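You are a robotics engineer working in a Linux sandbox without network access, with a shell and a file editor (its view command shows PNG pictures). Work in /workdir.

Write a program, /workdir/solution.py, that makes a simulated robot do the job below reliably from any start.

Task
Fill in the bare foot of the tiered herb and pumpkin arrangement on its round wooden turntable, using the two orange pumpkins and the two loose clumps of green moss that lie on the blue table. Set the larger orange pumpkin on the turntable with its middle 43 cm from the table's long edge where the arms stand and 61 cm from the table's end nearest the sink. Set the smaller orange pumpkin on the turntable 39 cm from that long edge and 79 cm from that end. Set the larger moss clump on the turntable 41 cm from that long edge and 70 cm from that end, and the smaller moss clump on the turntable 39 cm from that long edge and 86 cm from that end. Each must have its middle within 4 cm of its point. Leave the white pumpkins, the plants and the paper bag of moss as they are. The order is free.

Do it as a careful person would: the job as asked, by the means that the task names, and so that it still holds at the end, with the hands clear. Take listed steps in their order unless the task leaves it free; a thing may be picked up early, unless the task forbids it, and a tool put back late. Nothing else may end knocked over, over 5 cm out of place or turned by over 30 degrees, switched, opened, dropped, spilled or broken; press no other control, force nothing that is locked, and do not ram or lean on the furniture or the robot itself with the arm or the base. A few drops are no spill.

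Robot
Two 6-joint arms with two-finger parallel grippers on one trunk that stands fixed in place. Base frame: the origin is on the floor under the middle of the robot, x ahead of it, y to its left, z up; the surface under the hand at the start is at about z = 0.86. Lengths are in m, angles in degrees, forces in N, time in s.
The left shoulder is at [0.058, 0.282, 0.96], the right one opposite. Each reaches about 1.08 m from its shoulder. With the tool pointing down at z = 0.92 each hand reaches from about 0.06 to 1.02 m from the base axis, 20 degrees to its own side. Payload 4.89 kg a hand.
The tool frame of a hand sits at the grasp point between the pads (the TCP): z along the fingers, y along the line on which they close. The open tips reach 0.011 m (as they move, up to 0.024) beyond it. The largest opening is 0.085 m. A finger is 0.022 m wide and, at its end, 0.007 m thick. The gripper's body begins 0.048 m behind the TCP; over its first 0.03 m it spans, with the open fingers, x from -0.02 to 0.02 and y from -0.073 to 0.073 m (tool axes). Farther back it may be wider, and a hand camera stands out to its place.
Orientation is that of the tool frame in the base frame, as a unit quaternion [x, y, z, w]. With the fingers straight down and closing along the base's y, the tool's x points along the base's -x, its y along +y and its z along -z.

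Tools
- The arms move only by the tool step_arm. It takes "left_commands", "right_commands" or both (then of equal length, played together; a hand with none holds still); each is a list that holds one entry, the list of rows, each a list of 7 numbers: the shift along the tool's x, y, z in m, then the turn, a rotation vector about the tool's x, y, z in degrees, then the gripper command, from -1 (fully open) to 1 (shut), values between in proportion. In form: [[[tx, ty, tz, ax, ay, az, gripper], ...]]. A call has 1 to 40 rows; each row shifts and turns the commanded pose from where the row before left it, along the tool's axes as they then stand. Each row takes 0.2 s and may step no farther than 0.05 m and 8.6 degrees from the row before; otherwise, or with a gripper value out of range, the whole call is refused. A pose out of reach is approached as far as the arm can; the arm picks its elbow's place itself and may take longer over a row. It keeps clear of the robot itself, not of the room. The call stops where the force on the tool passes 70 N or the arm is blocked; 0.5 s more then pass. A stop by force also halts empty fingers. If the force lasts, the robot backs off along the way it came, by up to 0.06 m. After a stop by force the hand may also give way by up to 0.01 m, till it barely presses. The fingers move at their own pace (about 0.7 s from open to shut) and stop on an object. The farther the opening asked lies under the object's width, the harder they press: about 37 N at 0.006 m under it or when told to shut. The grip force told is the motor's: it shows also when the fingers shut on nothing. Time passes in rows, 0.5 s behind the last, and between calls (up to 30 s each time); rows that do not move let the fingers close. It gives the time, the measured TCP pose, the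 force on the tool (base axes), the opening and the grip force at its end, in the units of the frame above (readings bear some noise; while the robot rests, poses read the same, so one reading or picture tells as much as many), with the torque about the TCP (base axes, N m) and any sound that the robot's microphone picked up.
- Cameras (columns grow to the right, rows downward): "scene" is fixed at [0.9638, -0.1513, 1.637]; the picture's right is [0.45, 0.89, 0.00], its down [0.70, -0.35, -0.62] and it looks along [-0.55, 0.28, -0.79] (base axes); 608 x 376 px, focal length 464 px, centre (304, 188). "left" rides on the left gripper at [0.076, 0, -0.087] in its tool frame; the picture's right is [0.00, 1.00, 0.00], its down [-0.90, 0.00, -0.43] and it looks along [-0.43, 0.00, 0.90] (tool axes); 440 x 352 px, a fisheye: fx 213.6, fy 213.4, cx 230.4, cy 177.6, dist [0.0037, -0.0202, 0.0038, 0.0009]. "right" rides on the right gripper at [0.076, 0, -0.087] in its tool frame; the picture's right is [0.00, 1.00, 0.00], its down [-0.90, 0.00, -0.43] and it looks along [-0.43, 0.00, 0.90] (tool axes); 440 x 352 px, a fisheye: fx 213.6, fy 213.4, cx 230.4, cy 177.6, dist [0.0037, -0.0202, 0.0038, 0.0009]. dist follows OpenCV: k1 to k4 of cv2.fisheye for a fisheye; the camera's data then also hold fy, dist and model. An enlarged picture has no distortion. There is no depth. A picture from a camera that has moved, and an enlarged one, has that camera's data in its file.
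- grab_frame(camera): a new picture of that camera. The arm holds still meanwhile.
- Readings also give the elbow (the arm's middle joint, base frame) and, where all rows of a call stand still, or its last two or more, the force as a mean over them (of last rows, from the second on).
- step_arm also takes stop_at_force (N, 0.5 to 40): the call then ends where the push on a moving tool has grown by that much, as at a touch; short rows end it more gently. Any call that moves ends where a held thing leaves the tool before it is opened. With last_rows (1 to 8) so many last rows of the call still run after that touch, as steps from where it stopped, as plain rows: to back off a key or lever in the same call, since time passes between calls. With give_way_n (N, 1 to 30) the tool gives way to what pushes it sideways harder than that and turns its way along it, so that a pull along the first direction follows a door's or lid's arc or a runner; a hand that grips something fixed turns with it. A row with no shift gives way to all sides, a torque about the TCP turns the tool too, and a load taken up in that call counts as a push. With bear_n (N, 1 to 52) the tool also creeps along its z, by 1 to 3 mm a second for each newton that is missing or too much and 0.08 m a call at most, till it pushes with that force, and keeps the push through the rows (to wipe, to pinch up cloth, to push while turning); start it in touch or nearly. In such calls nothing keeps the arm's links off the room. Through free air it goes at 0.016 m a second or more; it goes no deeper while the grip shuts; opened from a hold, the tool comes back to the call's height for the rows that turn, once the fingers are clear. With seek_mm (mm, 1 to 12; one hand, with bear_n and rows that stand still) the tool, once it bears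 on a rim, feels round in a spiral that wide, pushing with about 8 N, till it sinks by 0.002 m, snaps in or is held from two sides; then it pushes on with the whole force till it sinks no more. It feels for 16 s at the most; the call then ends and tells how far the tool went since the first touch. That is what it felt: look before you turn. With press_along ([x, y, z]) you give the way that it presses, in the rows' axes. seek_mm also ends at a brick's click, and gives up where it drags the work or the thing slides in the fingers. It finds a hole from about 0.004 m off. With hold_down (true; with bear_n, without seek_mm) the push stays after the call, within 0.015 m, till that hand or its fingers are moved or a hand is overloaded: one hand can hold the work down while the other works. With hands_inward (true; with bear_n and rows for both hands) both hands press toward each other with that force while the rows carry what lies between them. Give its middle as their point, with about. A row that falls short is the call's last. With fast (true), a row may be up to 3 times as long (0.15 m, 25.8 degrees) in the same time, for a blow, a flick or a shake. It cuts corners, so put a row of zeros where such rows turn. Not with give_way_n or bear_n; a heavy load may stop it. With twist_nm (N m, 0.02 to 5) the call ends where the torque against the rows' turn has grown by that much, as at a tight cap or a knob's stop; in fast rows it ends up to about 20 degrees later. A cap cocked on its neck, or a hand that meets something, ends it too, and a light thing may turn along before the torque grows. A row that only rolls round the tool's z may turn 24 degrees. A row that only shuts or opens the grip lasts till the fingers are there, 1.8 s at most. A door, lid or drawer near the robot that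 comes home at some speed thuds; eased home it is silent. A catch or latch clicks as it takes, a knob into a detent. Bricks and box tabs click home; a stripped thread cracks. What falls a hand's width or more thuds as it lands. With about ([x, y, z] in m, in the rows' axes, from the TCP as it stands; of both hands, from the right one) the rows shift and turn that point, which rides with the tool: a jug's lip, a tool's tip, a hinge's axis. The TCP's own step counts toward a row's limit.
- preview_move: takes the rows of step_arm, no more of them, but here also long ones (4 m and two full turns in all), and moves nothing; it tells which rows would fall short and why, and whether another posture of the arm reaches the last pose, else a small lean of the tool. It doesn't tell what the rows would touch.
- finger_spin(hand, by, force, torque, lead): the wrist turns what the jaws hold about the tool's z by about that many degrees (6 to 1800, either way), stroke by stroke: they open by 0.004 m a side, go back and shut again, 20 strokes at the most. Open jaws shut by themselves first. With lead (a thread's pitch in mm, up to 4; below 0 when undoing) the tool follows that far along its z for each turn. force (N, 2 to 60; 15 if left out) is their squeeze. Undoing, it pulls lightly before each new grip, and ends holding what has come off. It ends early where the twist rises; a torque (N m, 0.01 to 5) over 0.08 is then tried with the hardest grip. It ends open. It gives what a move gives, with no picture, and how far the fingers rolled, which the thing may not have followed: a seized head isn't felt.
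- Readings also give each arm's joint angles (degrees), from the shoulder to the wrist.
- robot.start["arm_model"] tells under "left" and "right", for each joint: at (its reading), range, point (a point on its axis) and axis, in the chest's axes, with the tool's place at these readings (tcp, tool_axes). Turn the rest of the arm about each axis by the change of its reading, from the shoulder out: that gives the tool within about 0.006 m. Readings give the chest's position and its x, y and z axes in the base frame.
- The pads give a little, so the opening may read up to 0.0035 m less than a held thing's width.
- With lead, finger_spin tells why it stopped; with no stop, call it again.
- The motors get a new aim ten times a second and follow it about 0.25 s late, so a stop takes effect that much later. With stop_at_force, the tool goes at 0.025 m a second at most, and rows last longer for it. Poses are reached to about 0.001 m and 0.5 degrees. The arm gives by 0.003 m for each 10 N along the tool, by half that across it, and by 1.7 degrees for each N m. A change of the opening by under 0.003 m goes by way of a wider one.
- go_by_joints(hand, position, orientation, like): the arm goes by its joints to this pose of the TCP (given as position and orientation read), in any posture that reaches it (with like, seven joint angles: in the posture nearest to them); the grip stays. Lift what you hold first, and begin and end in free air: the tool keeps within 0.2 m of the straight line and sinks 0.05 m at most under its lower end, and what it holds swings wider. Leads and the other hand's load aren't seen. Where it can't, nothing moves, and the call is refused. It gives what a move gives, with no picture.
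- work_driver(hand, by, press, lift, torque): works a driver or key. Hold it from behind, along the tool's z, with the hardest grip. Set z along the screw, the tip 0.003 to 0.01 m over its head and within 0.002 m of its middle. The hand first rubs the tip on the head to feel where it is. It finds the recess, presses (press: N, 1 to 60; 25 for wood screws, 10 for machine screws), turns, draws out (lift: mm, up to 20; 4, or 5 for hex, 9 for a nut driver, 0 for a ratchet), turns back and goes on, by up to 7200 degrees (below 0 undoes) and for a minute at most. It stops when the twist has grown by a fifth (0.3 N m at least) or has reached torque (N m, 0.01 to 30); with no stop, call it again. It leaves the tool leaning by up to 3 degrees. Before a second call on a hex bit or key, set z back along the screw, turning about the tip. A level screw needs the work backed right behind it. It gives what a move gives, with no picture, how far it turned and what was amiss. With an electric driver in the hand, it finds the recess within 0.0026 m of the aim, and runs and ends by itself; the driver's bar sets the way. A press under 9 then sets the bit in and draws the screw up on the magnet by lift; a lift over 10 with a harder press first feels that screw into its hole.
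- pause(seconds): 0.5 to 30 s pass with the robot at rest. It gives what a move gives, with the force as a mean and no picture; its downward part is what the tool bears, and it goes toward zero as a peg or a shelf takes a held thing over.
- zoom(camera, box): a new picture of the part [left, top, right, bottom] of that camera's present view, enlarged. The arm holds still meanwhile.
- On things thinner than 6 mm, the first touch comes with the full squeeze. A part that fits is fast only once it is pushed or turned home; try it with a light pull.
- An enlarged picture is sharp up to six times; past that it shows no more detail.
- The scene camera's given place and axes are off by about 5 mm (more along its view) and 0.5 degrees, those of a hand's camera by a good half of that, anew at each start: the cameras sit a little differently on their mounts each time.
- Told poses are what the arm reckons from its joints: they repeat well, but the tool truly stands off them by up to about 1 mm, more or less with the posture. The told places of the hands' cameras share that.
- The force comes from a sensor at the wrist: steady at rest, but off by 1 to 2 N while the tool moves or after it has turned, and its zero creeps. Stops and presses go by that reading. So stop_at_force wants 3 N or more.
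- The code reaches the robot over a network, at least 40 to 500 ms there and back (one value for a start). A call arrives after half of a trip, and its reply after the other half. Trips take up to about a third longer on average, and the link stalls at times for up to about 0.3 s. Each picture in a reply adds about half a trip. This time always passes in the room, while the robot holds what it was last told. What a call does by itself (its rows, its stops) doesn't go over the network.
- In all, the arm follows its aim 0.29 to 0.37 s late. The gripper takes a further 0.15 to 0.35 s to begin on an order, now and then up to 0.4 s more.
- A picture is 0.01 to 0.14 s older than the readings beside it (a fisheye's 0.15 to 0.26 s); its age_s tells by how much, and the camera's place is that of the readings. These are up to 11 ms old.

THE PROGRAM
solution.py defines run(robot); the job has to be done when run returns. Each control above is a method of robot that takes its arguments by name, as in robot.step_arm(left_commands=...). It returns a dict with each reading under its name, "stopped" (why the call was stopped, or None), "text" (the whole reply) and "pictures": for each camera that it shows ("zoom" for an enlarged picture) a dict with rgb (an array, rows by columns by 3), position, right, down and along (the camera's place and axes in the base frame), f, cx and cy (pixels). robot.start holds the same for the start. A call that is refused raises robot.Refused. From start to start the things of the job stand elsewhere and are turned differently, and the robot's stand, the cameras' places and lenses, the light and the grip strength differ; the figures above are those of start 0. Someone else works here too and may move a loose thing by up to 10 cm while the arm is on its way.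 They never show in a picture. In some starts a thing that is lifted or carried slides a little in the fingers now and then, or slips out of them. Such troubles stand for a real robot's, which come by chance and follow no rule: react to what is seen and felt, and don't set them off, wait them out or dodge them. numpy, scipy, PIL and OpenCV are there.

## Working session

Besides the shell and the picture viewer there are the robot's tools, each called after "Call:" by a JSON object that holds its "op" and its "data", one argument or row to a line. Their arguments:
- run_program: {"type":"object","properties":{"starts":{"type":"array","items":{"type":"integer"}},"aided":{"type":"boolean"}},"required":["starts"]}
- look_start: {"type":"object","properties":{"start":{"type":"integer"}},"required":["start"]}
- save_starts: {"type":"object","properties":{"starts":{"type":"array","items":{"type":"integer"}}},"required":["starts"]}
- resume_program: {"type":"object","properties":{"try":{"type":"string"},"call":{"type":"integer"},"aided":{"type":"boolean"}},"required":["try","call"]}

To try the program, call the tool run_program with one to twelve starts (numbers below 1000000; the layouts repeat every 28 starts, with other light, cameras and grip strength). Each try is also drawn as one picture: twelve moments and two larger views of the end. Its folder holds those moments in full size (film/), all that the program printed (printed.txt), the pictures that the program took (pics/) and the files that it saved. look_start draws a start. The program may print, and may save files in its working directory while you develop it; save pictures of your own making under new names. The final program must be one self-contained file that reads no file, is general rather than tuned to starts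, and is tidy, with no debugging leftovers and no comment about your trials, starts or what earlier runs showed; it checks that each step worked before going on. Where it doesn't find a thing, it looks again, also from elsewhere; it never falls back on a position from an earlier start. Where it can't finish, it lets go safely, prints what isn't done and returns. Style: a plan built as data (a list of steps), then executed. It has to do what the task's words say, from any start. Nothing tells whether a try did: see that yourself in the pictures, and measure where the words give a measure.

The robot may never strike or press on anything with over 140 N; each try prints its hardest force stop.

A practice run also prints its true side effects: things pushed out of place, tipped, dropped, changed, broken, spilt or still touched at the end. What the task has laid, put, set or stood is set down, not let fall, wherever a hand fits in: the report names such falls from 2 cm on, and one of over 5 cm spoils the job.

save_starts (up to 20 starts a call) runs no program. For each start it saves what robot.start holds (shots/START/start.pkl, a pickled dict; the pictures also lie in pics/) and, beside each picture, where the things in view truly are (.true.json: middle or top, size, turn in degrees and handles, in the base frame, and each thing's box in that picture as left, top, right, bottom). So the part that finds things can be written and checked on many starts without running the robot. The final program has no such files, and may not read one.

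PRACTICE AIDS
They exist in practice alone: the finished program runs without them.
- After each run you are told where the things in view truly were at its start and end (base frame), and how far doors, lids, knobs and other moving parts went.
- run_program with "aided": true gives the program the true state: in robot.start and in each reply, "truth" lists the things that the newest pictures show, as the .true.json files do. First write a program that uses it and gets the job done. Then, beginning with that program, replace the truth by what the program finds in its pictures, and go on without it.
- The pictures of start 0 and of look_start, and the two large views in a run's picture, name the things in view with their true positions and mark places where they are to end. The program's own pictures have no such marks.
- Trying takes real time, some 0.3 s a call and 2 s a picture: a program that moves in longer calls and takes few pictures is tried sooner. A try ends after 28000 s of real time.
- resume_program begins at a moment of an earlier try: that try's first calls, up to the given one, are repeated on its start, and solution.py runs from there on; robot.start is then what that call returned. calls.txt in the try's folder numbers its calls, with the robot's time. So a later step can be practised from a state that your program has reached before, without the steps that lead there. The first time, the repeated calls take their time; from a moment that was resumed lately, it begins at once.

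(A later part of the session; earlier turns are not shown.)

Call:
{"op": "run_program", "data": {
  "starts": [113,114,115,116,117,118,119,120,121,122,128,130]
}}

```text
start 113: the program ran to its end; ended at 176 s after 108 calls; force stops 0; side effects: none; picture: runs/013_start113/film.png
truly, at the start (base frame, m): mini pumpkin middle [0.385, -0.197, 0.891], turned 85.0 degrees; turntable front top [0.675, 0.12, 0.91], turned -90.0 degrees; mini pumpkin middle [0.301, 0.229, 0.888], turned -7.0 degrees; moss clump middle [0.569, -0.21, 0.874]; moss clump middle [0.479, 0.4, 0.87]; mini pumpkin middle [0.66, -0.34, 0.893], turned -27.0 degrees; sage sprig middle [0.836, 0.314, 1.16], turned to -0.1 degrees (shut 0.0, open 80.0); wire vine sprig middle [0.813, 0.261, 1.029], turned to 0.0 degrees (shut 0.0, open 80.0); wire vine sprig middle [0.776, 0.247, 0.962], turned to 0.0 degrees (shut 0.0, open 80.0); wire vine sprig middle [0.822, 0.264, 1.032], turned to 0.0 degrees (shut 0.0, open 80.0); wire vine sprig middle [0.791, 0.163, 1.017], turned to 0.0 degrees (shut 0.0, open 80.0); wire vine sprig middle [0.849, 0.246, 1.124], turned to 0.0 degrees (shut 0.0, open 80.0); wire vine sprig middle [0.827, 0.259, 1.028], turned to -0.0 degrees (shut 0.0, open 80.0); wire vine sprig middle [0.85, 0.286, 1.086], turned to 0.0 degrees (shut 0.0, open 80.0); wire vine sprig middle [0.823, 0.169, 1.062], turned to 0.0 degrees (shut 0.0, open 80.0); wire vine sprig middle [0.824, 0.272, 1.01], turned to 0.0 degrees (shut 0.0, open 80.0)
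truly, at the end (base frame, m): mini pumpkin middle [0.7, 0.003, 0.941], turned 85.0 degrees; turntable front top [0.675, 0.12, 0.91], turned -90.0 degrees; mini pumpkin middle [0.662, 0.183, 0.938], turned -8.0 degrees; moss clump middle [0.682, 0.092, 0.924]; moss clump middle [0.662, 0.253, 0.92]; mini pumpkin middle [0.611, -0.51, 0.893], turned -166.0 degrees; ball of twine middle [0.63, 0.67, 0.895], turned -90.0 degrees; oregano cutting middle [0.621, 0.819, 0.868], turned -90.0 degrees
truly, parts that move: sage sprig turns from 0 (shut) to 80 (open) degrees: -0.1 at the start, -0.1 to 0 on the way, -0.1 at the end; wire vine sprig turns from 0 (shut) to 80 (open) degrees: 0 at the start, 0 to 0 on the way, 0 at the end; wire vine sprig turns from 0 (shut) to 80 (open) degrees: 0 at the start, 0 to 0 on the way, 0 at the end; wire vine sprig turns from 0 (shut) to 80 (open) degrees: 0 at the start, 0 to 0 on the way, 0 at the end; wire vine sprig turns from 0 (shut) to 80 (open) degrees: 0 at the start, 0 to 0 on the way, 0 at the end; wire vine sprig turns from 0 (shut) to 80 (open) degrees: 0 at the start, 0 to 0 on the way, 0 at the end; wire vine sprig turns from 0 (shut) to 80 (open) degrees: -0 at the start, -0 to -0 on the way, 0 at the end; wire vine sprig turns from 0 (shut) to 80 (open) degrees: 0 at the start, 0 to 0 on the way, 0 at the end
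Done: the larger moss clump is 0.5 cm from its point.
Done: the smaller moss clump is 0.4 cm from its point.
Done: the larger orange pumpkin is 0.4 cm from its point.
Done: the smaller orange pumpkin is 0.3 cm from its point.

start 114: the program ran to its end; ended at 159 s after 108 calls; force stops 0; side effects: none; picture: runs/013_start114/film.png
truly, at the start (base frame, m): mini pumpkin middle [0.588, 0.001, 0.891], turned -90.0 degrees; turntable front top [0.725, 0.17, 0.91], turned -90.0 degrees; mini pumpkin middle [0.53, 0.241, 0.888], turned 8.0 degrees; moss clump middle [0.619, -0.16, 0.874]; moss clump middle [0.529, 0.45, 0.87]; mini pumpkin middle [0.71, -0.29, 0.893], turned -27.0 degrees; sage sprig middle [0.886, 0.364, 1.16], turned to -0.1 degrees (shut 0.0, open 80.0); nursery pot middle [0.783, 0.517, 0.906], turned -178.0 degrees; sage sprig middle [0.9, 0.351, 1.212], turned to -0.1 degrees (shut 0.0, open 80.0); wire vine sprig middle [0.863, 0.311, 1.029], turned to 0.0 degrees (shut 0.0, open 80.0); marjoram sprig middle [0.909, 0.34, 1.174], turned to -0.0 degrees (shut 0.0, open 80.0); wire vine sprig middle [0.9, 0.337, 1.086], turned to 0.0 degrees (shut 0.0, open 80.0); wire vine sprig middle [0.872, 0.314, 1.032], turned to 0.0 degrees (shut 0.0, open 80.0); oregano sprig middle [0.91, 0.408, 1.052], turned to 0.0 degrees (shut 0.0, open 80.0); wire vine sprig middle [0.826, 0.297, 0.962], turned to 0.0 degrees (shut 0.0, open 80.0); oregano sprig middle [0.908, 0.422, 1.036], turned to 0.0 degrees (shut 0.0, open 80.0)
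truly, at the end (base frame, m): mini pumpkin middle [0.745, 0.048, 0.941], turned -90.0 degrees; turntable front top [0.725, 0.17, 0.91], turned -90.0 degrees; mini pumpkin middle [0.707, 0.228, 0.938], turned 7.0 degrees; moss clump middle [0.724, 0.138, 0.924]; moss clump middle [0.707, 0.298, 0.92]; mini pumpkin middle [0.661, -0.46, 0.893], turned -166.0 degrees; ball of twine middle [0.68, 0.72, 0.895], turned -90.0 degrees
truly, parts that move: sage sprig turns from 0 (shut) to 80 (open) degrees: -0.1 at the start, -0.1 to -0.1 on the way, -0.1 at the end; sage sprig turns from 0 (shut) to 80 (open) degrees: -0.1 at the start, -0.1 to -0.1 on the way, -0.1 at the end; wire vine sprig turns from 0 (shut) to 80 (open) degrees: 0 at the start, 0 to 0 on the way, 0 at the end; marjoram sprig turns from 0 (shut) to 80 (open) degrees: -0 at the start, -0 to -0 on the way, 0 at the end; wire vine sprig turns from 0 (shut) to 80 (open) degrees: 0 at the start, 0 to 0 on the way, 0 at the end; wire vine sprig turns from 0 (shut) to 80 (open) degrees: 0 at the start, 0 to 0 on the way, 0 at the end; oregano sprig turns from 0 (shut) to 80 (open) degrees: 0 at the start, 0 to 0 on the way, 0 at the end; wire vine sprig turns from 0 (shut) to 80 (open) degrees: 0 at the start, 0 to 0 on the way, 0 at the end
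Done: the larger moss clump is 0.3 cm from its point.
Done: the smaller moss clump is 0.4 cm from its point.
Done: the larger orange pumpkin is 0.4 cm from its point.
Done: the smaller orange pumpkin is 0.3 cm from its point.

start 115: the program ran to its end; ended at 157 s after 106 calls; force stops 0; side effects: none; picture: runs/013_start115/film.png
truly, at the start (base frame, m): mini pumpkin middle [0.563, 0.001, 0.891], turned -90.0 degrees; turntable front top [0.725, 0.17, 0.91], turned -90.0 degrees; mini pumpkin middle [0.416, 0.219, 0.888], turned -147.0 degrees; moss clump middle [0.619, -0.16, 0.874]; moss clump middle [0.529, 0.45, 0.87]; nursery pot middle [0.783, 0.517, 0.906], turned -178.0 degrees; sage sprig middle [0.886, 0.364, 1.16], turned to -0.1 degrees (shut 0.0, open 80.0); oregano sprig middle [0.905, 0.436, 1.022], turned to -0.0 degrees (shut 0.0, open 80.0); oregano sprig middle [0.899, 0.459, 0.992], turned to -0.1 degrees (shut 0.0, open 80.0); oregano sprig middle [0.908, 0.422, 1.036], turned to 0.0 degrees (shut 0.0, open 80.0); oregano sprig middle [0.91, 0.408, 1.052], turned to 0.0 degrees (shut 0.0, open 80.0); wire vine sprig middle [0.863, 0.311, 1.029], turned to 0.0 degrees (shut 0.0, open 80.0); wire vine sprig middle [0.875, 0.341, 0.995], turned to 0.0 degrees (shut 0.0, open 80.0); oregano sprig middle [0.92, 0.428, 1.04], turned to 0.0 degrees (shut 0.0, open 80.0); wire vine sprig middle [0.826, 0.297, 0.962], turned to 0.0 degrees (shut 0.0, open 80.0); wire vine sprig middle [0.872, 0.314, 1.032], turned to 0.0 degrees (shut 0.0, open 80.0)
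truly, at the end (base frame, m): mini pumpkin middle [0.752, 0.044, 0.941], turned -90.0 degrees; turntable front top [0.725, 0.17, 0.91], turned -90.0 degrees; mini pumpkin middle [0.714, 0.223, 0.938], turned -147.0 degrees; moss clump middle [0.728, 0.133, 0.924]; moss clump middle [0.712, 0.293, 0.92]; mini pumpkin middle [0.661, -0.46, 0.893], turned -166.0 degrees; ball of twine middle [0.68, 0.72, 0.895], turned -90.0 degrees
truly, parts that move: sage sprig turns from 0 (shut) to 80 (open) degrees: -0.1 at the start, -0.1 to 0 on the way, -0.1 at the end; oregano sprig turns from 0 (shut) to 80 (open) degrees: -0 at the start, -0 to -0 on the way, 0 at the end; oregano sprig turns from 0 (shut) to 80 (open) degrees: -0.1 at the start, -0.1 to -0 on the way, -0 at the end; oregano sprig turns from 0 (shut) to 80 (open) degrees: 0 at the start, 0 to 0 on the way, 0 at the end; oregano sprig turns from 0 (shut) to 80 (open) degrees: 0 at the start, 0 to 0 on the way, 0 at the end; wire vine sprig turns from 0 (shut) to 80 (open) degrees: 0 at the start, 0 to 0 on the way, 0 at the end; wire vine sprig turns from 0 (shut) to 80 (open) degrees: 0 at the start, 0 to 0 on the way, 0 at the end; oregano sprig turns from 0 (shut) to 80 (open) degrees: 0 at the start, 0 to 0 on the way, 0 at the end
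Done: the larger moss clump is 0.1 cm from its point.
Done: the smaller moss clump is 0.3 cm from its point.
Done: the larger orange pumpkin is 0.3 cm from its point.
Done: the smaller orange pumpkin is 0.4 cm from its point.

start 116: the program ran to its end; ended at 158 s after 112 calls; force stops 0; side effects: none; picture: runs/013_start116/film.png
truly, at the start (base frame, m): mini pumpkin middle [0.619, -0.049, 0.891], turned -90.0 degrees; turntable front top [0.725, 0.12, 0.91], turned -90.0 degrees; mini pumpkin middle [0.424, 0.177, 0.888], turned -58.0 degrees; moss clump middle [0.619, -0.21, 0.874]; moss clump middle [0.529, 0.4, 0.87]; wire vine sprig middle [0.826, 0.247, 0.962], turned to 0.0 degrees (shut 0.0, open 80.0); sage sprig middle [0.886, 0.314, 1.16], turned to -0.1 degrees (shut 0.0, open 80.0); wire vine sprig middle [0.863, 0.261, 1.029], turned to 0.0 degrees (shut 0.0, open 80.0); nursery pot middle [0.783, 0.467, 0.906], turned -178.0 degrees; wire vine sprig middle [0.872, 0.264, 1.032], turned to 0.0 degrees (shut 0.0, open 80.0); wire vine sprig middle [0.841, 0.163, 1.017], turned to 0.0 degrees (shut 0.0, open 80.0); mini pumpkin middle [0.71, -0.34, 0.893], turned -27.0 degrees
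truly, at the end (base frame, m): mini pumpkin middle [0.747, -0.003, 0.941], turned -90.0 degrees; turntable front top [0.725, 0.12, 0.91], turned -90.0 degrees; mini pumpkin middle [0.714, 0.178, 0.938], turned -58.0 degrees; moss clump middle [0.727, 0.087, 0.924]; moss clump middle [0.72, 0.252, 0.92]; mini pumpkin middle [0.661, -0.51, 0.893], turned -166.0 degrees; ball of twine middle [0.68, 0.67, 0.895], turned -90.0 degrees
truly, parts that move: wire vine sprig turns from 0 (shut) to 80 (open) degrees: 0 at the start, 0 to 0 on the way, 0 at the end; sage sprig turns from 0 (shut) to 80 (open) degrees: -0.1 at the start, -0.1 to 0 on the way, 0 at the end; wire vine sprig turns from 0 (shut) to 80 (open) degrees: 0 at the start, 0 to 0 on the way, 0 at the end; wire vine sprig turns from 0 (shut) to 80 (open) degrees: 0 at the start, 0 to 0 on the way, 0 at the end; wire vine sprig turns from 0 (shut) to 80 (open) degrees: 0 at the start, 0 to 0 on the way, 0 at the end; wire vine sprig turns from 0 (shut) to 80 (open) degrees: 0 at the start, 0 to 0 on the way, 0 at the end; wire vine sprig turns from 0 (shut) to 80 (open) degrees: 0 at the start, 0 to 0.1 on the way, 0.1 at the end; wire vine sprig turns from 0 (shut) to 80 (open) degrees: 0 at the start, 0 to 0 on the way, 0 at the end
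Done: the larger moss clump is 0.5 cm from its point.
Done: the smaller moss clump is 0.7 cm from its point.
Done: the larger orange pumpkin is 0.6 cm from its point.
Done: the smaller orange pumpkin is 0.4 cm from its point.

start 117: the program ran to its end; ended at 168 s after 125 calls; force stops 0; side effects: none; picture: runs/013_start117/film.png
truly, at the start (base frame, m): mini pumpkin middle [0.403, 0.07, 0.891], turned -95.0 degrees; turntable front top [0.675, 0.17, 0.91], turned -90.0 degrees; mini pumpkin middle [0.307, 0.281, 0.888], turned -11.0 degrees; moss clump middle [0.569, -0.16, 0.874]; moss clump middle [0.479, 0.45, 0.87]; sage sprig middle [0.836, 0.364, 1.16], turned to -0.1 degrees (shut 0.0, open 80.0); sage sprig middle [0.85, 0.351, 1.212], turned to -0.1 degrees (shut 0.0, open 80.0); nursery pot middle [0.733, 0.517, 0.906], turned -178.0 degrees; wire vine sprig middle [0.813, 0.311, 1.029], turned to 0.0 degrees (shut 0.0, open 80.0); wire vine sprig middle [0.776, 0.297, 0.962], turned to 0.0 degrees (shut 0.0, open 80.0); marjoram sprig middle [0.859, 0.34, 1.174], turned to -0.0 degrees (shut 0.0, open 80.0); wire vine sprig middle [0.822, 0.314, 1.032], turned to 0.0 degrees (shut 0.0, open 80.0); wire vine sprig middle [0.85, 0.337, 1.086], turned to 0.0 degrees (shut 0.0, open 80.0); wire vine sprig middle [0.849, 0.296, 1.124], turned to 0.0 degrees (shut 0.0, open 80.0); wire vine sprig middle [0.827, 0.309, 1.028], turned to -0.0 degrees (shut 0.0, open 80.0)
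truly, at the end (base frame, m): mini pumpkin middle [0.701, 0.05, 0.941], turned -95.0 degrees; turntable front top [0.675, 0.171, 0.91], turned -90.0 degrees; mini pumpkin middle [0.663, 0.23, 0.938], turned -12.0 degrees; moss clump middle [0.677, 0.138, 0.924]; moss clump middle [0.662, 0.298, 0.92]; ball of twine middle [0.63, 0.72, 0.895], turned -90.0 degrees; mini pumpkin middle [0.611, -0.46, 0.893], turned -166.0 degrees
truly, parts that move: sage sprig turns from 0 (shut) to 80 (open) degrees: -0.1 at the start, -0.1 to -0.1 on the way, -0.1 at the end; sage sprig turns from 0 (shut) to 80 (open) degrees: -0.1 at the start, -0.1 to -0.1 on the way, -0.1 at the end; wire vine sprig turns from 0 (shut) to 80 (open) degrees: 0 at the start, 0 to 0 on the way, 0 at the end; wire vine sprig turns from 0 (shut) to 80 (open) degrees: 0 at the start, 0 to 0 on the way, 0 at the end; marjoram sprig turns from 0 (shut) to 80 (open) degrees: -0 at the start, -0 to -0 on the way, 0 at the end; wire vine sprig turns from 0 (shut) to 80 (open) degrees: 0 at the start, 0 to 0 on the way, 0 at the end; wire vine sprig turns from 0 (shut) to 80 (open) degrees: 0 at the start, 0 to 0 on the way, 0 at the end; wire vine sprig turns from 0 (shut) to 80 (open) degrees: 0 at the start, 0 to 0 on the way, -0 at the end
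Done: the larger moss clump is 0.4 cm from its point.
Done: the smaller moss clump is 0.4 cm from its point.
Done: the larger orange pumpkin is 0.1 cm from its point.
Done: the smaller orange pumpkin is 0.4 cm from its point.

start 118: the program ran to its end; ended at 174 s after 118 calls; force stops 0; side effects: none; picture: runs/013_start118/film.png
truly, at the start (base frame, m): mini pumpkin middle [0.46, -0.014, 0.891], turned -2.0 degrees; turntable front top [0.625, 0.12, 0.91], turned -90.0 degrees; mini pumpkin middle [0.288, 0.166, 0.888], turned 87.0 degrees; moss clump middle [0.519, -0.21, 0.874]; moss clump middle [0.429, 0.4, 0.87]; mini pumpkin middle [0.61, -0.34, 0.893], turned -27.0 degrees; sage sprig middle [0.786, 0.314, 1.16], turned to -0.1 degrees (shut 0.0, open 80.0); nursery pot middle [0.683, 0.467, 0.906], turned -178.0 degrees; mini pumpkin middle [0.79, -0.033, 0.941], turned -90.0 degrees; wire vine sprig middle [0.763, 0.261, 1.029], turned to 0.0 degrees (shut 0.0, open 80.0); wire vine sprig middle [0.726, 0.247, 0.962], turned to 0.0 degrees (shut 0.0, open 80.0); wire vine sprig middle [0.772, 0.264, 1.032], turned to 0.0 degrees (shut 0.0, open 80.0); sage sprig middle [0.8, 0.301, 1.212], turned to -0.1 degrees (shut 0.0, open 80.0); wire vine sprig middle [0.8, 0.287, 1.086], turned to 0.0 degrees (shut 0.0, open 80.0); wire vine sprig middle [0.774, 0.272, 1.01], turned to 0.0 degrees (shut 0.0, open 80.0); wire vine sprig middle [0.777, 0.259, 1.028], turned to -0.0 degrees (shut 0.0, open 80.0)
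truly, at the end (base frame, m): mini pumpkin middle [0.645, 0.002, 0.941], turned -2.0 degrees; turntable front top [0.625, 0.12, 0.91], turned -90.0 degrees; mini pumpkin middle [0.61, 0.181, 0.938], turned 87.0 degrees; moss clump middle [0.626, 0.091, 0.924]; moss clump middle [0.612, 0.251, 0.92]; mini pumpkin middle [0.561, -0.51, 0.893], turned -166.0 degrees; ball of twine middle [0.58, 0.67, 0.895], turned -90.0 degrees; oregano cutting middle [0.571, 0.82, 0.868], turned -90.0 degrees
truly, parts that move: sage sprig turns from 0 (shut) to 80 (open) degrees: -0.1 at the start, -0.1 to -0.1 on the way, -0.1 at the end; wire vine sprig turns from 0 (shut) to 80 (open) degrees: 0 at the start, 0 to 0 on the way, 0 at the end; wire vine sprig turns from 0 (shut) to 80 (open) degrees: 0 at the start, 0 to 0 on the way, 0 at the end; wire vine sprig turns from 0 (shut) to 80 (open) degrees: 0 at the start, 0 to 0 on the way, 0 at the end; sage sprig turns from 0 (shut) to 80 (open) degrees: -0.1 at the start, -0.1 to -0.1 on the way, -0.1 at the end; wire vine sprig turns from 0 (shut) to 80 (open) degrees: 0 at the start, 0 to 0 on the way, 0 at the end; wire vine sprig turns from 0 (shut) to 80 (open) degrees: 0 at the start, 0 to 0 on the way, 0 at the end; wire vine sprig turns from 0 (shut) to 80 (open) degrees: -0 at the start, -0 to -0 on the way, 0 at the end
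larger orange pumpkin: it has moved
Done: the larger moss clump is 0.3 cm from its point.
Done: the smaller moss clump is 0.3 cm from its point.
Done: the larger orange pumpkin is 0.5 cm from its point.
Done: the smaller orange pumpkin is 0.1 cm from its point.

start 119: the program ran to its end; ended at 166 s after 120 calls; force stops 0; side effects: none; picture: runs/013_start119/film.png
truly, at the start (base frame, m): mini pumpkin middle [0.508, 0.051, 0.891], turned -90.0 degrees; turntable front top [0.625, 0.22, 0.91], turned -90.0 degrees; mini pumpkin middle [0.434, 0.324, 0.888], turned -38.0 degrees; moss clump middle [0.519, -0.11, 0.874]; moss clump middle [0.429, 0.5, 0.87]; mini pumpkin middle [0.61, -0.24, 0.893], turned -27.0 degrees; wire vine sprig middle [0.726, 0.347, 0.962], turned to 0.0 degrees (shut 0.0, open 80.0); wire vine sprig middle [0.763, 0.361, 1.029], turned to 0.0 degrees (shut 0.0, open 80.0); wire vine sprig middle [0.741, 0.263, 1.017], turned to 0.0 degrees (shut 0.0, open 80.0); wire vine sprig middle [0.772, 0.364, 1.032], turned to 0.0 degrees (shut 0.0, open 80.0); mini pumpkin middle [0.79, 0.066, 0.941], turned -90.0 degrees; wire vine sprig middle [0.777, 0.359, 1.028], turned to -0.0 degrees (shut 0.0, open 80.0); wire vine sprig middle [0.774, 0.372, 1.01], turned to 0.0 degrees (shut 0.0, open 80.0); sage sprig middle [0.786, 0.414, 1.16], turned to -0.1 degrees (shut 0.0, open 80.0); wire vine sprig middle [0.772, 0.35, 0.998], turned to 0.0 degrees (shut 0.0, open 80.0); mini pumpkin middle [0.73, 0.296, 0.942], turned -82.0 degrees
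truly, at the end (base frame, m): mini pumpkin middle [0.651, 0.098, 0.941], turned -90.0 degrees; turntable front top [0.625, 0.22, 0.91], turned -90.0 degrees; mini pumpkin middle [0.612, 0.28, 0.938], turned -64.0 degrees; moss clump middle [0.631, 0.189, 0.924]; moss clump middle [0.612, 0.348, 0.92]; ball of twine middle [0.58, 0.77, 0.895], turned -90.0 degrees; mini pumpkin middle [0.561, -0.41, 0.893], turned -166.0 degrees; nursery pot middle [0.683, 0.567, 0.906], turned -178.0 degrees
truly, parts that move: wire vine sprig turns from 0 (shut) to 80 (open) degrees: 0 at the start, 0 to 0 on the way, 0 at the end; wire vine sprig turns from 0 (shut) to 80 (open) degrees: 0 at the start, 0 to 0 on the way, 0 at the end; wire vine sprig turns from 0 (shut) to 80 (open) degrees: 0 at the start, 0 to 0 on the way, 0 at the end; wire vine sprig turns from 0 (shut) to 80 (open) degrees: 0 at the start, 0 to 0 on the way, 0 at the end; wire vine sprig turns from 0 (shut) to 80 (open) degrees: -0 at the start, -0 to -0 on the way, 0 at the end; wire vine sprig turns from 0 (shut) to 80 (open) degrees: 0 at the start, 0 to 0 on the way, 0 at the end; sage sprig turns from 0 (shut) to 80 (open) degrees: -0.1 at the start, -0.1 to 0 on the way, -0.1 at the end; wire vine sprig turns from 0 (shut) to 80 (open) degrees: 0 at the start, 0 to 0 on the way, 0 at the end
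smaller orange pumpkin: it slipped out of the fingers
Done: the larger moss clump is 0.2 cm from its point.
Done: the smaller moss clump is 0.6 cm from its point.
Done: the larger orange pumpkin is 0.2 cm from its point.
Done: the smaller orange pumpkin is 0.3 cm from its point.

start 120: the program ran to its end; ended at 157 s after 108 calls; force stops 0; side effects: none; picture: runs/013_start120/film.png
truly, at the start (base frame, m): mini pumpkin middle [0.34, 0.001, 0.891], turned -90.0 degrees; turntable front top [0.675, 0.17, 0.91], turned -90.0 degrees; mini pumpkin middle [0.31, 0.251, 0.888], turned -90.0 degrees; moss clump middle [0.569, -0.16, 0.874]; moss clump middle [0.479, 0.45, 0.87]; mini pumpkin middle [0.66, -0.29, 0.893], turned -27.0 degrees; mini pumpkin middle [0.84, 0.017, 0.941], turned -90.0 degrees; sage sprig middle [0.836, 0.364, 1.16], turned to -0.1 degrees (shut 0.0, open 80.0); wire vine sprig middle [0.813, 0.311, 1.029], turned to 0.0 degrees (shut 0.0, open 80.0); wire vine sprig middle [0.776, 0.297, 0.962], turned to 0.0 degrees (shut 0.0, open 80.0); wire vine sprig middle [0.822, 0.314, 1.032], turned to 0.0 degrees (shut 0.0, open 80.0); wire vine sprig middle [0.791, 0.213, 1.017], turned to 0.0 degrees (shut 0.0, open 80.0); wire vine sprig middle [0.827, 0.309, 1.028], turned to -0.0 degrees (shut 0.0, open 80.0); wire vine sprig middle [0.849, 0.296, 1.124], turned to 0.0 degrees (shut 0.0, open 80.0); wire vine sprig middle [0.85, 0.337, 1.086], turned to 0.0 degrees (shut 0.0, open 80.0); wire vine sprig middle [0.824, 0.322, 1.01], turned to 0.0 degrees (shut 0.0, open 80.0)
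truly, at the end (base frame, m): mini pumpkin middle [0.697, 0.047, 0.941], turned -91.0 degrees; turntable front top [0.675, 0.169, 0.91], turned -90.0 degrees; mini pumpkin middle [0.66, 0.228, 0.938], turned -87.0 degrees; moss clump middle [0.681, 0.135, 0.924]; moss clump middle [0.66, 0.296, 0.92]; mini pumpkin middle [0.611, -0.46, 0.893], turned -166.0 degrees; ball of twine middle [0.63, 0.72, 0.895], turned -90.0 degrees
truly, parts that move: sage sprig turns from 0 (shut) to 80 (open) degrees: -0.1 at the start, -0.1 to 0 on the way, 0 at the end; wire vine sprig turns from 0 (shut) to 80 (open) degrees: 0 at the start, 0 to 0 on the way, 0 at the end; wire vine sprig turns from 0 (shut) to 80 (open) degrees: 0 at the start, 0 to 0 on the way, 0 at the end; wire vine sprig turns from 0 (shut) to 80 (open) degrees: 0 at the start, 0 to 0 on the way, 0 at the end; wire vine sprig turns from 0 (shut) to 80 (open) degrees: 0 at the start, 0 to 0 on the way, 0 at the end; wire vine sprig turns from 0 (shut) to 80 (open) degrees: -0 at the start, -0 to -0 on the way, -0 at the end; wire vine sprig turns from 0 (shut) to 80 (open) degrees: 0 at the start, 0 to 0 on the way, 0 at the end; wire vine sprig turns from 0 (shut) to 80 (open) degrees: 0 at the start, 0 to 0 on the way, 0 at the end
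Done: the larger moss clump is 1.0 cm from its point.
Done: the smaller moss clump is 0.8 cm from its point.
Done: the larger orange pumpkin is 1.0 cm from its point.
Done: the smaller orange pumpkin is 0.6 cm from its point.

start 121: the program ran to its end; ended at 132 s after 104 calls; force stops 0; side effects: none; picture: runs/013_start121/film.png
truly, at the start (base frame, m): mini pumpkin middle [0.481, 0.001, 0.891], turned -90.0 degrees; turntable front top [0.625, 0.17, 0.91], turned -90.0 degrees; mini pumpkin middle [0.461, 0.223, 0.888], turned -107.0 degrees; moss clump middle [0.519, -0.16, 0.874]; moss clump middle [0.429, 0.45, 0.87]; sage sprig middle [0.786, 0.364, 1.16], turned to -0.1 degrees (shut 0.0, open 80.0); oregano sprig middle [0.81, 0.407, 1.052], turned to 0.0 degrees (shut 0.0, open 80.0); oregano sprig middle [0.809, 0.421, 1.036], turned to 0.0 degrees (shut 0.0, open 80.0); oregano sprig middle [0.829, 0.425, 1.093], turned to -0.1 degrees (shut 0.0, open 80.0); oregano sprig middle [0.805, 0.436, 1.022], turned to -0.0 degrees (shut 0.0, open 80.0); wire vine sprig middle [0.8, 0.336, 1.086], turned to 0.0 degrees (shut 0.0, open 80.0); oregano sprig middle [0.82, 0.428, 1.04], turned to 0.0 degrees (shut 0.0, open 80.0); oregano sprig middle [0.831, 0.443, 1.058], turned to -0.0 degrees (shut 0.0, open 80.0); wire vine sprig middle [0.763, 0.311, 1.029], turned to 0.0 degrees (shut 0.0, open 80.0); marjoram sprig middle [0.809, 0.339, 1.174], turned to -0.0 degrees (shut 0.0, open 80.0); wire vine sprig middle [0.772, 0.314, 1.032], turned to 0.0 degrees (shut 0.0, open 80.0)
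truly, at the end (base frame, m): mini pumpkin middle [0.653, 0.046, 0.941], turned -89.0 degrees; turntable front top [0.625, 0.17, 0.91], turned -90.0 degrees; mini pumpkin middle [0.616, 0.227, 0.938], turned -107.0 degrees; moss clump middle [0.629, 0.134, 0.924]; moss clump middle [0.615, 0.297, 0.92]; ball of twine middle [0.58, 0.72, 0.895], turned -90.0 degrees; mini pumpkin middle [0.561, -0.46, 0.893], turned -166.0 degrees; nursery pot middle [0.683, 0.517, 0.906], turned -178.0 degrees; oregano cutting middle [0.571, 0.869, 0.868], turned -90.0 degrees
truly, parts that move: sage sprig turns from 0 (shut) to 80 (open) degrees: -0.1 at the start, -0.1 to 0 on the way, -0.1 at the end; oregano sprig turns from 0 (shut) to 80 (open) degrees: 0 at the start, -0.1 to 0 on the way, 0 at the end; oregano sprig turns from 0 (shut) to 80 (open) degrees: 0 at the start, 0 to 0 on the way, 0 at the end; oregano sprig turns from 0 (shut) to 80 (open) degrees: -0 at the start, -0 to -0 on the way, -0 at the end; wire vine sprig turns from 0 (shut) to 80 (open) degrees: 0 at the start, 0 to 0 on the way, 0 at the end; oregano sprig turns from 0 (shut) to 80 (open) degrees: 0 at the start, 0 to 0 on the way, 0 at the end; oregano sprig turns from 0 (shut) to 80 (open) degrees: -0 at the start, -0 to -0 on the way, -0 at the end; wire vine sprig turns from 0 (shut) to 80 (open) degrees: 0 at the start, 0 to 0 on the way, 0 at the end
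Done: the larger moss clump is 0.2 cm from its point.
Done: the smaller moss clump is 0.3 cm from its point.
Done: the larger orange pumpkin is 0.2 cm from its point.
Done: the smaller orange pumpkin is 0.2 cm from its point.

start 122: the program ran to its end; ended at 145 s after 106 calls; force stops 0; side effects: none; picture: runs/013_start122/film.png
truly, at the start (base frame, m): mini pumpkin middle [0.312, -0.11, 0.891], turned 85.0 degrees; turntable front top [0.625, 0.17, 0.91], turned -90.0 degrees; mini pumpkin middle [0.28, 0.258, 0.888], turned 41.0 degrees; moss clump middle [0.519, -0.16, 0.874]; moss clump middle [0.429, 0.45, 0.87]; nursery pot middle [0.683, 0.517, 0.906], turned -178.0 degrees; wire vine sprig middle [0.726, 0.297, 0.962], turned to 0.0 degrees (shut 0.0, open 80.0); wire vine sprig middle [0.763, 0.311, 1.029], turned to 0.0 degrees (shut 0.0, open 80.0); wire vine sprig middle [0.772, 0.314, 1.032], turned to 0.0 degrees (shut 0.0, open 80.0); wire vine sprig middle [0.774, 0.322, 1.01], turned to 0.0 degrees (shut 0.0, open 80.0); wire vine sprig middle [0.775, 0.341, 0.995], turned to 0.0 degrees (shut 0.0, open 80.0); wire vine sprig middle [0.777, 0.309, 1.028], turned to -0.0 degrees (shut 0.0, open 80.0); wire vine sprig middle [0.772, 0.3, 0.998], turned to 0.0 degrees (shut 0.0, open 80.0); oregano sprig middle [0.805, 0.436, 1.022], turned to -0.0 degrees (shut 0.0, open 80.0); wire vine sprig middle [0.788, 0.285, 1.048], turned to -0.0 degrees (shut 0.0, open 80.0); wire vine sprig middle [0.799, 0.296, 1.124], turned to 0.0 degrees (shut 0.0, open 80.0)
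truly, at the end (base frame, m): mini pumpkin middle [0.646, 0.045, 0.941], turned 85.0 degrees; turntable front top [0.625, 0.17, 0.91], turned -90.0 degrees; mini pumpkin middle [0.612, 0.226, 0.938], turned 42.0 degrees; moss clump middle [0.626, 0.134, 0.924]; moss clump middle [0.612, 0.294, 0.92]; ball of twine middle [0.58, 0.72, 0.895], turned -90.0 degrees; mini pumpkin middle [0.561, -0.46, 0.893], turned -166.0 degrees; nursery pot middle [0.683, 0.517, 0.906], turned -178.0 degrees
truly, parts that move: wire vine sprig turns from 0 (shut) to 80 (open) degrees: 0 at the start, 0 to 0 on the way, 0 at the end; wire vine sprig turns from 0 (shut) to 80 (open) degrees: 0 at the start, 0 to 0 on the way, 0 at the end; wire vine sprig turns from 0 (shut) to 80 (open) degrees: 0 at the start, 0 to 0 on the way, 0 at the end; wire vine sprig turns from 0 (shut) to 80 (open) degrees: 0 at the start, 0 to 0 on the way, 0 at the end; wire vine sprig turns from 0 (shut) to 80 (open) degrees: -0 at the start, -0 to -0 on the way, 0 at the end; wire vine sprig turns from 0 (shut) to 80 (open) degrees: 0 at the start, 0 to 0 on the way, 0 at the end; oregano sprig turns from 0 (shut) to 80 (open) degrees: -0 at the start, -0 to -0 on the way, -0 at the end; wire vine sprig turns from 0 (shut) to 80 (open) degrees: -0 at the start, -0 to -0 on the way, -0 at the end
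Done: the larger moss clump is 0.7 cm from its point.
Done: the smaller moss clump is 0.5 cm from its point.
Done: the larger orange pumpkin is 0.7 cm from its point.
Done: the smaller orange pumpkin is 0.3 cm from its point.

start 128: the program ran to its end; ended at 175 s after 104 calls; force stops 0; side effects: none; picture: runs/013_start128/film.png
truly, at the start (base frame, m): mini pumpkin middle [0.537, 0.001, 0.891], turned -90.0 degrees; turntable front top [0.625, 0.17, 0.91], turned -90.0 degrees; mini pumpkin middle [0.449, 0.231, 0.888], turned -48.0 degrees; moss clump middle [0.519, -0.16, 0.874]; moss clump middle [0.429, 0.45, 0.87]; nursery pot middle [0.683, 0.517, 0.906], turned -178.0 degrees; oregano sprig middle [0.805, 0.436, 1.022], turned to -0.0 degrees (shut 0.0, open 80.0); oregano sprig middle [0.799, 0.459, 0.992], turned to -0.1 degrees (shut 0.0, open 80.0); oregano sprig middle [0.808, 0.422, 1.036], turned to 0.0 degrees (shut 0.0, open 80.0); oregano sprig middle [0.81, 0.408, 1.052], turned to 0.0 degrees (shut 0.0, open 80.0); oregano sprig middle [0.834, 0.472, 1.057], turned to -0.1 degrees (shut 0.0, open 80.0); oregano sprig middle [0.82, 0.428, 1.04], turned to 0.0 degrees (shut 0.0, open 80.0); oregano sprig middle [0.829, 0.426, 1.093], turned to -0.1 degrees (shut 0.0, open 80.0); sage sprig middle [0.786, 0.364, 1.16], turned to -0.1 degrees (shut 0.0, open 80.0); oregano sprig middle [0.831, 0.443, 1.058], turned to -0.0 degrees (shut 0.0, open 80.0); oregano sprig middle [0.831, 0.451, 1.043], turned to -0.0 degrees (shut 0.0, open 80.0)
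truly, at the end (base frame, m): mini pumpkin middle [0.649, 0.055, 0.941], turned -89.0 degrees; turntable front top [0.625, 0.17, 0.91], turned -90.0 degrees; mini pumpkin middle [0.612, 0.236, 0.938], turned -48.0 degrees; moss clump middle [0.63, 0.144, 0.924]; moss clump middle [0.609, 0.305, 0.92]; ball of twine middle [0.58, 0.72, 0.895], turned -90.0 degrees; mini pumpkin middle [0.561, -0.46, 0.893], turned -166.0 degrees; nursery pot middle [0.683, 0.517, 0.906], turned -178.0 degrees; oregano cutting middle [0.571, 0.87, 0.868], turned -90.0 degrees
truly, parts that move: oregano sprig turns from 0 (shut) to 80 (open) degrees: -0 at the start, -0 to -0 on the way, -0 at the end; oregano sprig turns from 0 (shut) to 80 (open) degrees: -0.1 at the start, -0.1 to -0 on the way, -0 at the end; oregano sprig turns from 0 (shut) to 80 (open) degrees: 0 at the start, 0 to 0 on the way, 0 at the end; oregano sprig turns from 0 (shut) to 80 (open) degrees: 0 at the start, -0.1 to 0 on the way, 0 at the end; oregano sprig turns from 0 (shut) to 80 (open) degrees: -0.1 at the start, -0.1 to -0.1 on the way, -0.1 at the end; oregano sprig turns from 0 (shut) to 80 (open) degrees: 0 at the start, 0 to 0 on the way, 0 at the end; sage sprig turns from 0 (shut) to 80 (open) degrees: -0.1 at the start, -0.1 to 0 on the way, -0.1 at the end; oregano sprig turns from 0 (shut) to 80 (open) degrees: -0 at the start, -0 to -0 on the way, -0 at the end
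Done: the larger moss clump is 0.1 cm from its point.
Done: the smaller moss clump is 0.1 cm from its point.
Done: the larger orange pumpkin is 0.2 cm from its point.
Done: the smaller orange pumpkin is 0.2 cm from its point.

start 130: the program ran to its end; ended at 179 s after 127 calls; force stops 0; side effects: none; picture: runs/013_start130/film.png
truly, at the start (base frame, m): mini pumpkin middle [0.397, -0.185, 0.891], turned 176.0 degrees; turntable front top [0.625, 0.12, 0.91], turned -90.0 degrees; mini pumpkin middle [0.26, 0.226, 0.888], turned -107.0 degrees; moss clump middle [0.519, -0.21, 0.874]; moss clump middle [0.429, 0.4, 0.87]; sage sprig middle [0.786, 0.314, 1.16], turned to -0.1 degrees (shut 0.0, open 80.0); oregano sprig middle [0.81, 0.358, 1.052], turned to 0.0 degrees (shut 0.0, open 80.0); wire vine sprig middle [0.8, 0.287, 1.086], turned to 0.0 degrees (shut 0.0, open 80.0); oregano sprig middle [0.808, 0.372, 1.036], turned to 0.0 degrees (shut 0.0, open 80.0); oregano sprig middle [0.829, 0.376, 1.093], turned to -0.1 degrees (shut 0.0, open 80.0); oregano sprig middle [0.805, 0.386, 1.022], turned to -0.0 degrees (shut 0.0, open 80.0); wire vine sprig middle [0.763, 0.261, 1.029], turned to 0.0 degrees (shut 0.0, open 80.0); wire vine sprig middle [0.772, 0.264, 1.032], turned to 0.0 degrees (shut 0.0, open 80.0); oregano sprig middle [0.82, 0.378, 1.04], turned to 0.0 degrees (shut 0.0, open 80.0); oregano sprig middle [0.831, 0.393, 1.058], turned to -0.0 degrees (shut 0.0, open 80.0); marjoram sprig middle [0.809, 0.29, 1.174], turned to -0.0 degrees (shut 0.0, open 80.0)
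truly, at the end (base frame, m): mini pumpkin middle [0.646, -0.003, 0.941], turned -180.0 degrees; turntable front top [0.625, 0.12, 0.91], turned -90.0 degrees; mini pumpkin middle [0.612, 0.178, 0.938], turned -107.0 degrees; moss clump middle [0.626, 0.086, 0.924]; moss clump middle [0.613, 0.26, 0.923]; mini pumpkin middle [0.561, -0.51, 0.893], turned -166.0 degrees; ball of twine middle [0.58, 0.67, 0.895], turned -90.0 degrees
truly, parts that move: sage sprig turns from 0 (shut) to 80 (open) degrees: -0.1 at the start, -0.1 to 0 on the way, 0 at the end; oregano sprig turns from 0 (shut) to 80 (open) degrees: 0 at the start, -0.1 to 0 on the way, 0 at the end; wire vine sprig turns from 0 (shut) to 80 (open) degrees: 0 at the start, 0 to 0 on the way, 0 at the end; oregano sprig turns from 0 (shut) to 80 (open) degrees: 0 at the start, 0 to 0 on the way, 0 at the end; oregano sprig turns from 0 (shut) to 80 (open) degrees: -0 at the start, -0 to -0 on the way, -0 at the end; wire vine sprig turns from 0 (shut) to 80 (open) degrees: 0 at the start, 0 to 0 on the way, 0 at the end; wire vine sprig turns from 0 (shut) to 80 (open) degrees: 0 at the start, 0 to 0 on the way, 0 at the end; oregano sprig turns from 0 (shut) to 80 (open) degrees: 0 at the start, 0 to 0 on the way, 0 at the end
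larger orange pumpkin: it is not where it was set down
Done: the larger moss clump is 0.3 cm from its point.
Done: the smaller moss clump is 1.5 cm from its point.
Done: the larger orange pumpkin is 0.4 cm from its point.
Done: the smaller orange pumpkin is 0.2 cm from its point.
```

```bash
cd /workdir; grep -h -E "heights" runs/013_*/dbg.txt; for s in 130 117; do echo == $s; cat runs/013_start$s/dbg.txt | cut -c1-110; done; echo; grep -h "touch" runs/013_*/dbg.txt | awk '{print $0}' | grep -E "again|0\.94" | cut -c1-140; grep -A3 "stopped in" runs/013_start119/dbg.txt | cut -c1-140
```

```text
  heights left [0.0606 0.0506] [0.0736 0.0727]
  heights left [0.0594 0.0509] [0.0734 0.0724]
  heights left [0.0584 0.0523] [0.0725 0.0716]
  heights left [0.0583 0.0488] [0.0727 0.0717]
  heights left [0.0585 0.0488] [0.0729 0.072 ]
  heights left [0.0626 0.0531] [0.0735 0.0723]
  heights left [0.0598 0.049 ] [0.073  0.0717]
  heights left [0.0616 0.0558] [0.0744 0.0734]
  heights left [0.0587 0.055 ] [0.0726 0.0716]
  heights left [0.0631 0.0549] [0.0745 0.0735]
  heights left [0.0579 0.0487] [0.0733 0.0722]
  heights left [0.0608 0.0554] [0.0735 0.0723]
== 130
  table [ 0.219 -0.614] 0.2
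  heights left [0.0608 0.0554] [0.0735 0.0723]
   orange pumpkin L [ 0.394 -0.182] S [0.256 0.229] 1.13
   moss clump L [ 0.521 -0.214] S [0.428 0.402] 1.36
  locate right [ 0.5209 -0.2134  0.873 ] {0.86: 0.001, 0.91: 0.016} [0.045  0.0536]
  larger moss clump right yaw 0 t 44.2
  hover [ 0.521  -0.2134  0.873 ]
  grip 0.0164 7.1 [-0.6, 0.1, 0.4]
  carry [ 0.521 -0.214  0.966] 0.0164 7.3 56.7 None
  carry [0.516 0.087 0.966] 0.0164 7.8 60.1 None
  carry [0.626 0.087 0.968] 0.0164 7.4 61.9 None
  touch [0.6268 0.0878 0.9348] 0.0164 8.4 [-0.5, 0.4, 1.6]
  placed [0.6276 0.0822 0.923 ] [ 0.0014 -0.0054] [0.0451 0.0557]
  locate left [0.4268 0.4019 0.873 ] {0.86: 0.0023, 0.91: 0.0169} [0.0331 0.0375]
  smaller moss clump left yaw 0 t 76.2
  hover [0.425  0.4023 0.873 ]
  grip 0.012 3.4 [0.4, 0.1, -0.3]
  carry [0.425 0.402 0.967] 0.012 3.7 88.5 None
  carry [0.496 0.246 0.966] 0.012 3.4 90.7 None
  carry [0.606 0.249 0.967] 0.012 3.7 92.4 None
  touch [0.6057 0.2483 0.9345] 0.012 3.7 [-0.6, 0.9, 1.1]
  placed [0.6095 0.263  0.923 ] [0.004  0.0154] [0.0315 0.0376]
  locate right [ 0.3976 -0.1879  0.886 ] {0.86: 0.0003, 0.91: 0.0153} [0.0699 0.0737]
  larger orange pumpkin right yaw 0 t 105.9
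  hover [ 0.3977 -0.1885  0.886 ]
  grip 0.0721 41.2 [-0.2, -0.4, 3.0]
  carry [ 0.398 -0.189  0.966] 0.0716 39.3 118.2 None
  carry [ 0.536 -0.002  0.967] 0.0716 39.3 121.0 None
  carry [ 0.647 -0.003  0.968] 0.0716 39.4 122.8 None
  touch [ 0.6466 -0.0021  0.9389] 0.0716 39.6 [-0.1, 0.4, 1.1]
  locate right [ 0.6525 -0.0054  0.936 ] {0.86: 0.0162, 0.91: 0.0037} [0.0568 0.0766]
  locate left [0.2558 0.2273 0.886 ] {0.86: 0.0017, 0.91: 0.0169} [0.0682 0.0721]
  smaller orange pumpkin left yaw 0 t 152.0
  hover [0.2535 0.2276 0.886 ]
  grip 0.0744 40.9 [-0.6, -0.4, 3.3]
  carry [0.294 0.229 0.967] 0.0744 41.1 163.8 None
  carry [0.496 0.177 0.967] 0.0744 40.2 166.3 None
  carry [0.606 0.178 0.967] 0.0744 40.8 168.1 None
  touch [0.6062 0.1778 0.9377] 0.0744 40.9 [0.2, -0.3, 1.2]
  placed [0.6068 0.1792 0.936 ] [0.001  0.0016] [0.0679 0.0728]
== 117
  table [ 0.268 -0.562] 0.1
  heights left [0.0585 0.0488] [0.0729 0.072 ]
   orange pumpkin L [0.4   0.066] S [0.304 0.28 ] 1.23
   moss clump L [ 0.569 -0.16 ] S [0.478 0.447] 1.38
  locate right [ 0.5689 -0.16    0.873 ] {0.86: 0.0005, 0.91: 0.0152} [0.0457 0.0542]
  larger moss clump right yaw 0 t 34.2
  hover [ 0.5694 -0.1609  0.873 ]
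  grip 0.0176 6.8 [-0.1, -0.1, 0.3]
  carry [ 0.57  -0.161  0.966] 0.0172 6.2 46.6 None
  carry [0.567 0.139 0.968] 0.0172 7.0 50.0 None
  carry [0.676 0.137 0.966] 0.0172 6.2 51.8 None
  touch [0.6768 0.1377 0.9344] 0.0176 7.3 [0.2, -0.2, 1.5]
  placed [0.6776 0.1359 0.923 ] [ 0.001  -0.0025] [0.0458 0.0564]
  locate left [0.4769 0.4479 0.873 ] {0.86: 0.0032, 0.91: 0.0177} [0.0328 0.0382]
  smaller moss clump left yaw 0 t 66.3
  hover [0.4749 0.4492 0.873 ]
  grip 0.0128 3.5 [-0.2, 0.6, 0.2]
  carry [0.475 0.449 0.967] 0.0128 2.9 78.5 None
  carry [0.546 0.298 0.966] 0.0128 2.6 80.7 None
  carry [0.656 0.299 0.967] 0.0128 3.1 82.5 None
  touch [0.6568 0.2984 0.9343] 0.0128 2.9 [0.4, 0.1, 1.9]
  placed [0.663  0.3206 0.923 ] [0.0067 0.0223] [0.0316 0.0391]
  locate left [0.6642 0.3208 0.923 ] {0.86: 0.0138, 0.91: 0.0039} [0.0321 0.0384]
  smaller moss clump left yaw -15 t 91.2
  hover [0.6631 0.3229 0.923 ]
  grip 0.0124 2.8 [-0.4, -0.3, 0.3]
  carry [0.663 0.323 0.967] 0.0124 2.8 101.7 None
  carry [0.547 0.298 0.967] 0.0124 2.9 103.5 None
  carry [0.656 0.299 0.967] 0.0124 2.3 105.3 None
  touch [0.6563 0.2985 0.9343] 0.0124 2.9 [-0.1, 0.1, 1.8]
  placed [0.6571 0.2973 0.923 ] [ 0.0008 -0.0011] [0.033  0.0382]
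  locate left [0.399  0.0672 0.886 ] {0.86: 0.0006, 0.91: 0.0164} [0.0694 0.0725]
  larger orange pumpkin left yaw 0 t 114.8
  hover [0.3984 0.0678 0.886 ]
  grip 0.0712 21.2 [-0.6, -0.1, -0.1]
  carry [0.398 0.068 0.967] 0.0712 21.2 127.1 None
  carry [0.587 0.048 0.966] 0.0712 20.7 129.6 None
  carry [0.697 0.048 0.966] 0.0712 20.5 131.3 None
  touch [0.6969 0.0485 0.9368] 0.0712 20.7 [0.7, 0.2, 1.1]
  placed [0.6965 0.0474 0.936 ] [-0.0002 -0.001 ] [0.071  0.0738]
  locate left [0.3043 0.2777 0.886 ] {0.86: 0.0037, 0.91: 0.0191} [0.0683 0.072 ]
  smaller orange pumpkin left yaw 0 t 141.4
  hover [0.3014 0.279  0.886 ]
  grip 0.0704 20.8 [0.2, -0.3, -0.9]
  carry [0.341 0.28  0.967] 0.0704 20.6 152.9 None
  carry [0.546 0.229 0.967] 0.0704 20.9 155.5 None
  carry [0.657 0.228 0.967] 0.0704 21.1 157.3 None
  touch [0.657  0.2288 0.9376] 0.0704 20.5 [-0.1, -0.5, 0.8]
  placed [0.658  0.2274 0.936 ] [ 0.0016 -0.0009] [0.0687 0.071 ]

  carry [0.429 0.322 0.967] 0.0 21.4 132.4 stopped in row 4 (left hand): the held thing left the tool; the commanded pose is now the measure
  locate left [0.4352 0.32   0.886 ] {0.86: 0.0035, 0.91: 0.0187} [0.0681 0.0716]
  smaller orange pumpkin left yaw 0 t 140.1
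  hover [0.4318 0.3214 0.886 ]
```

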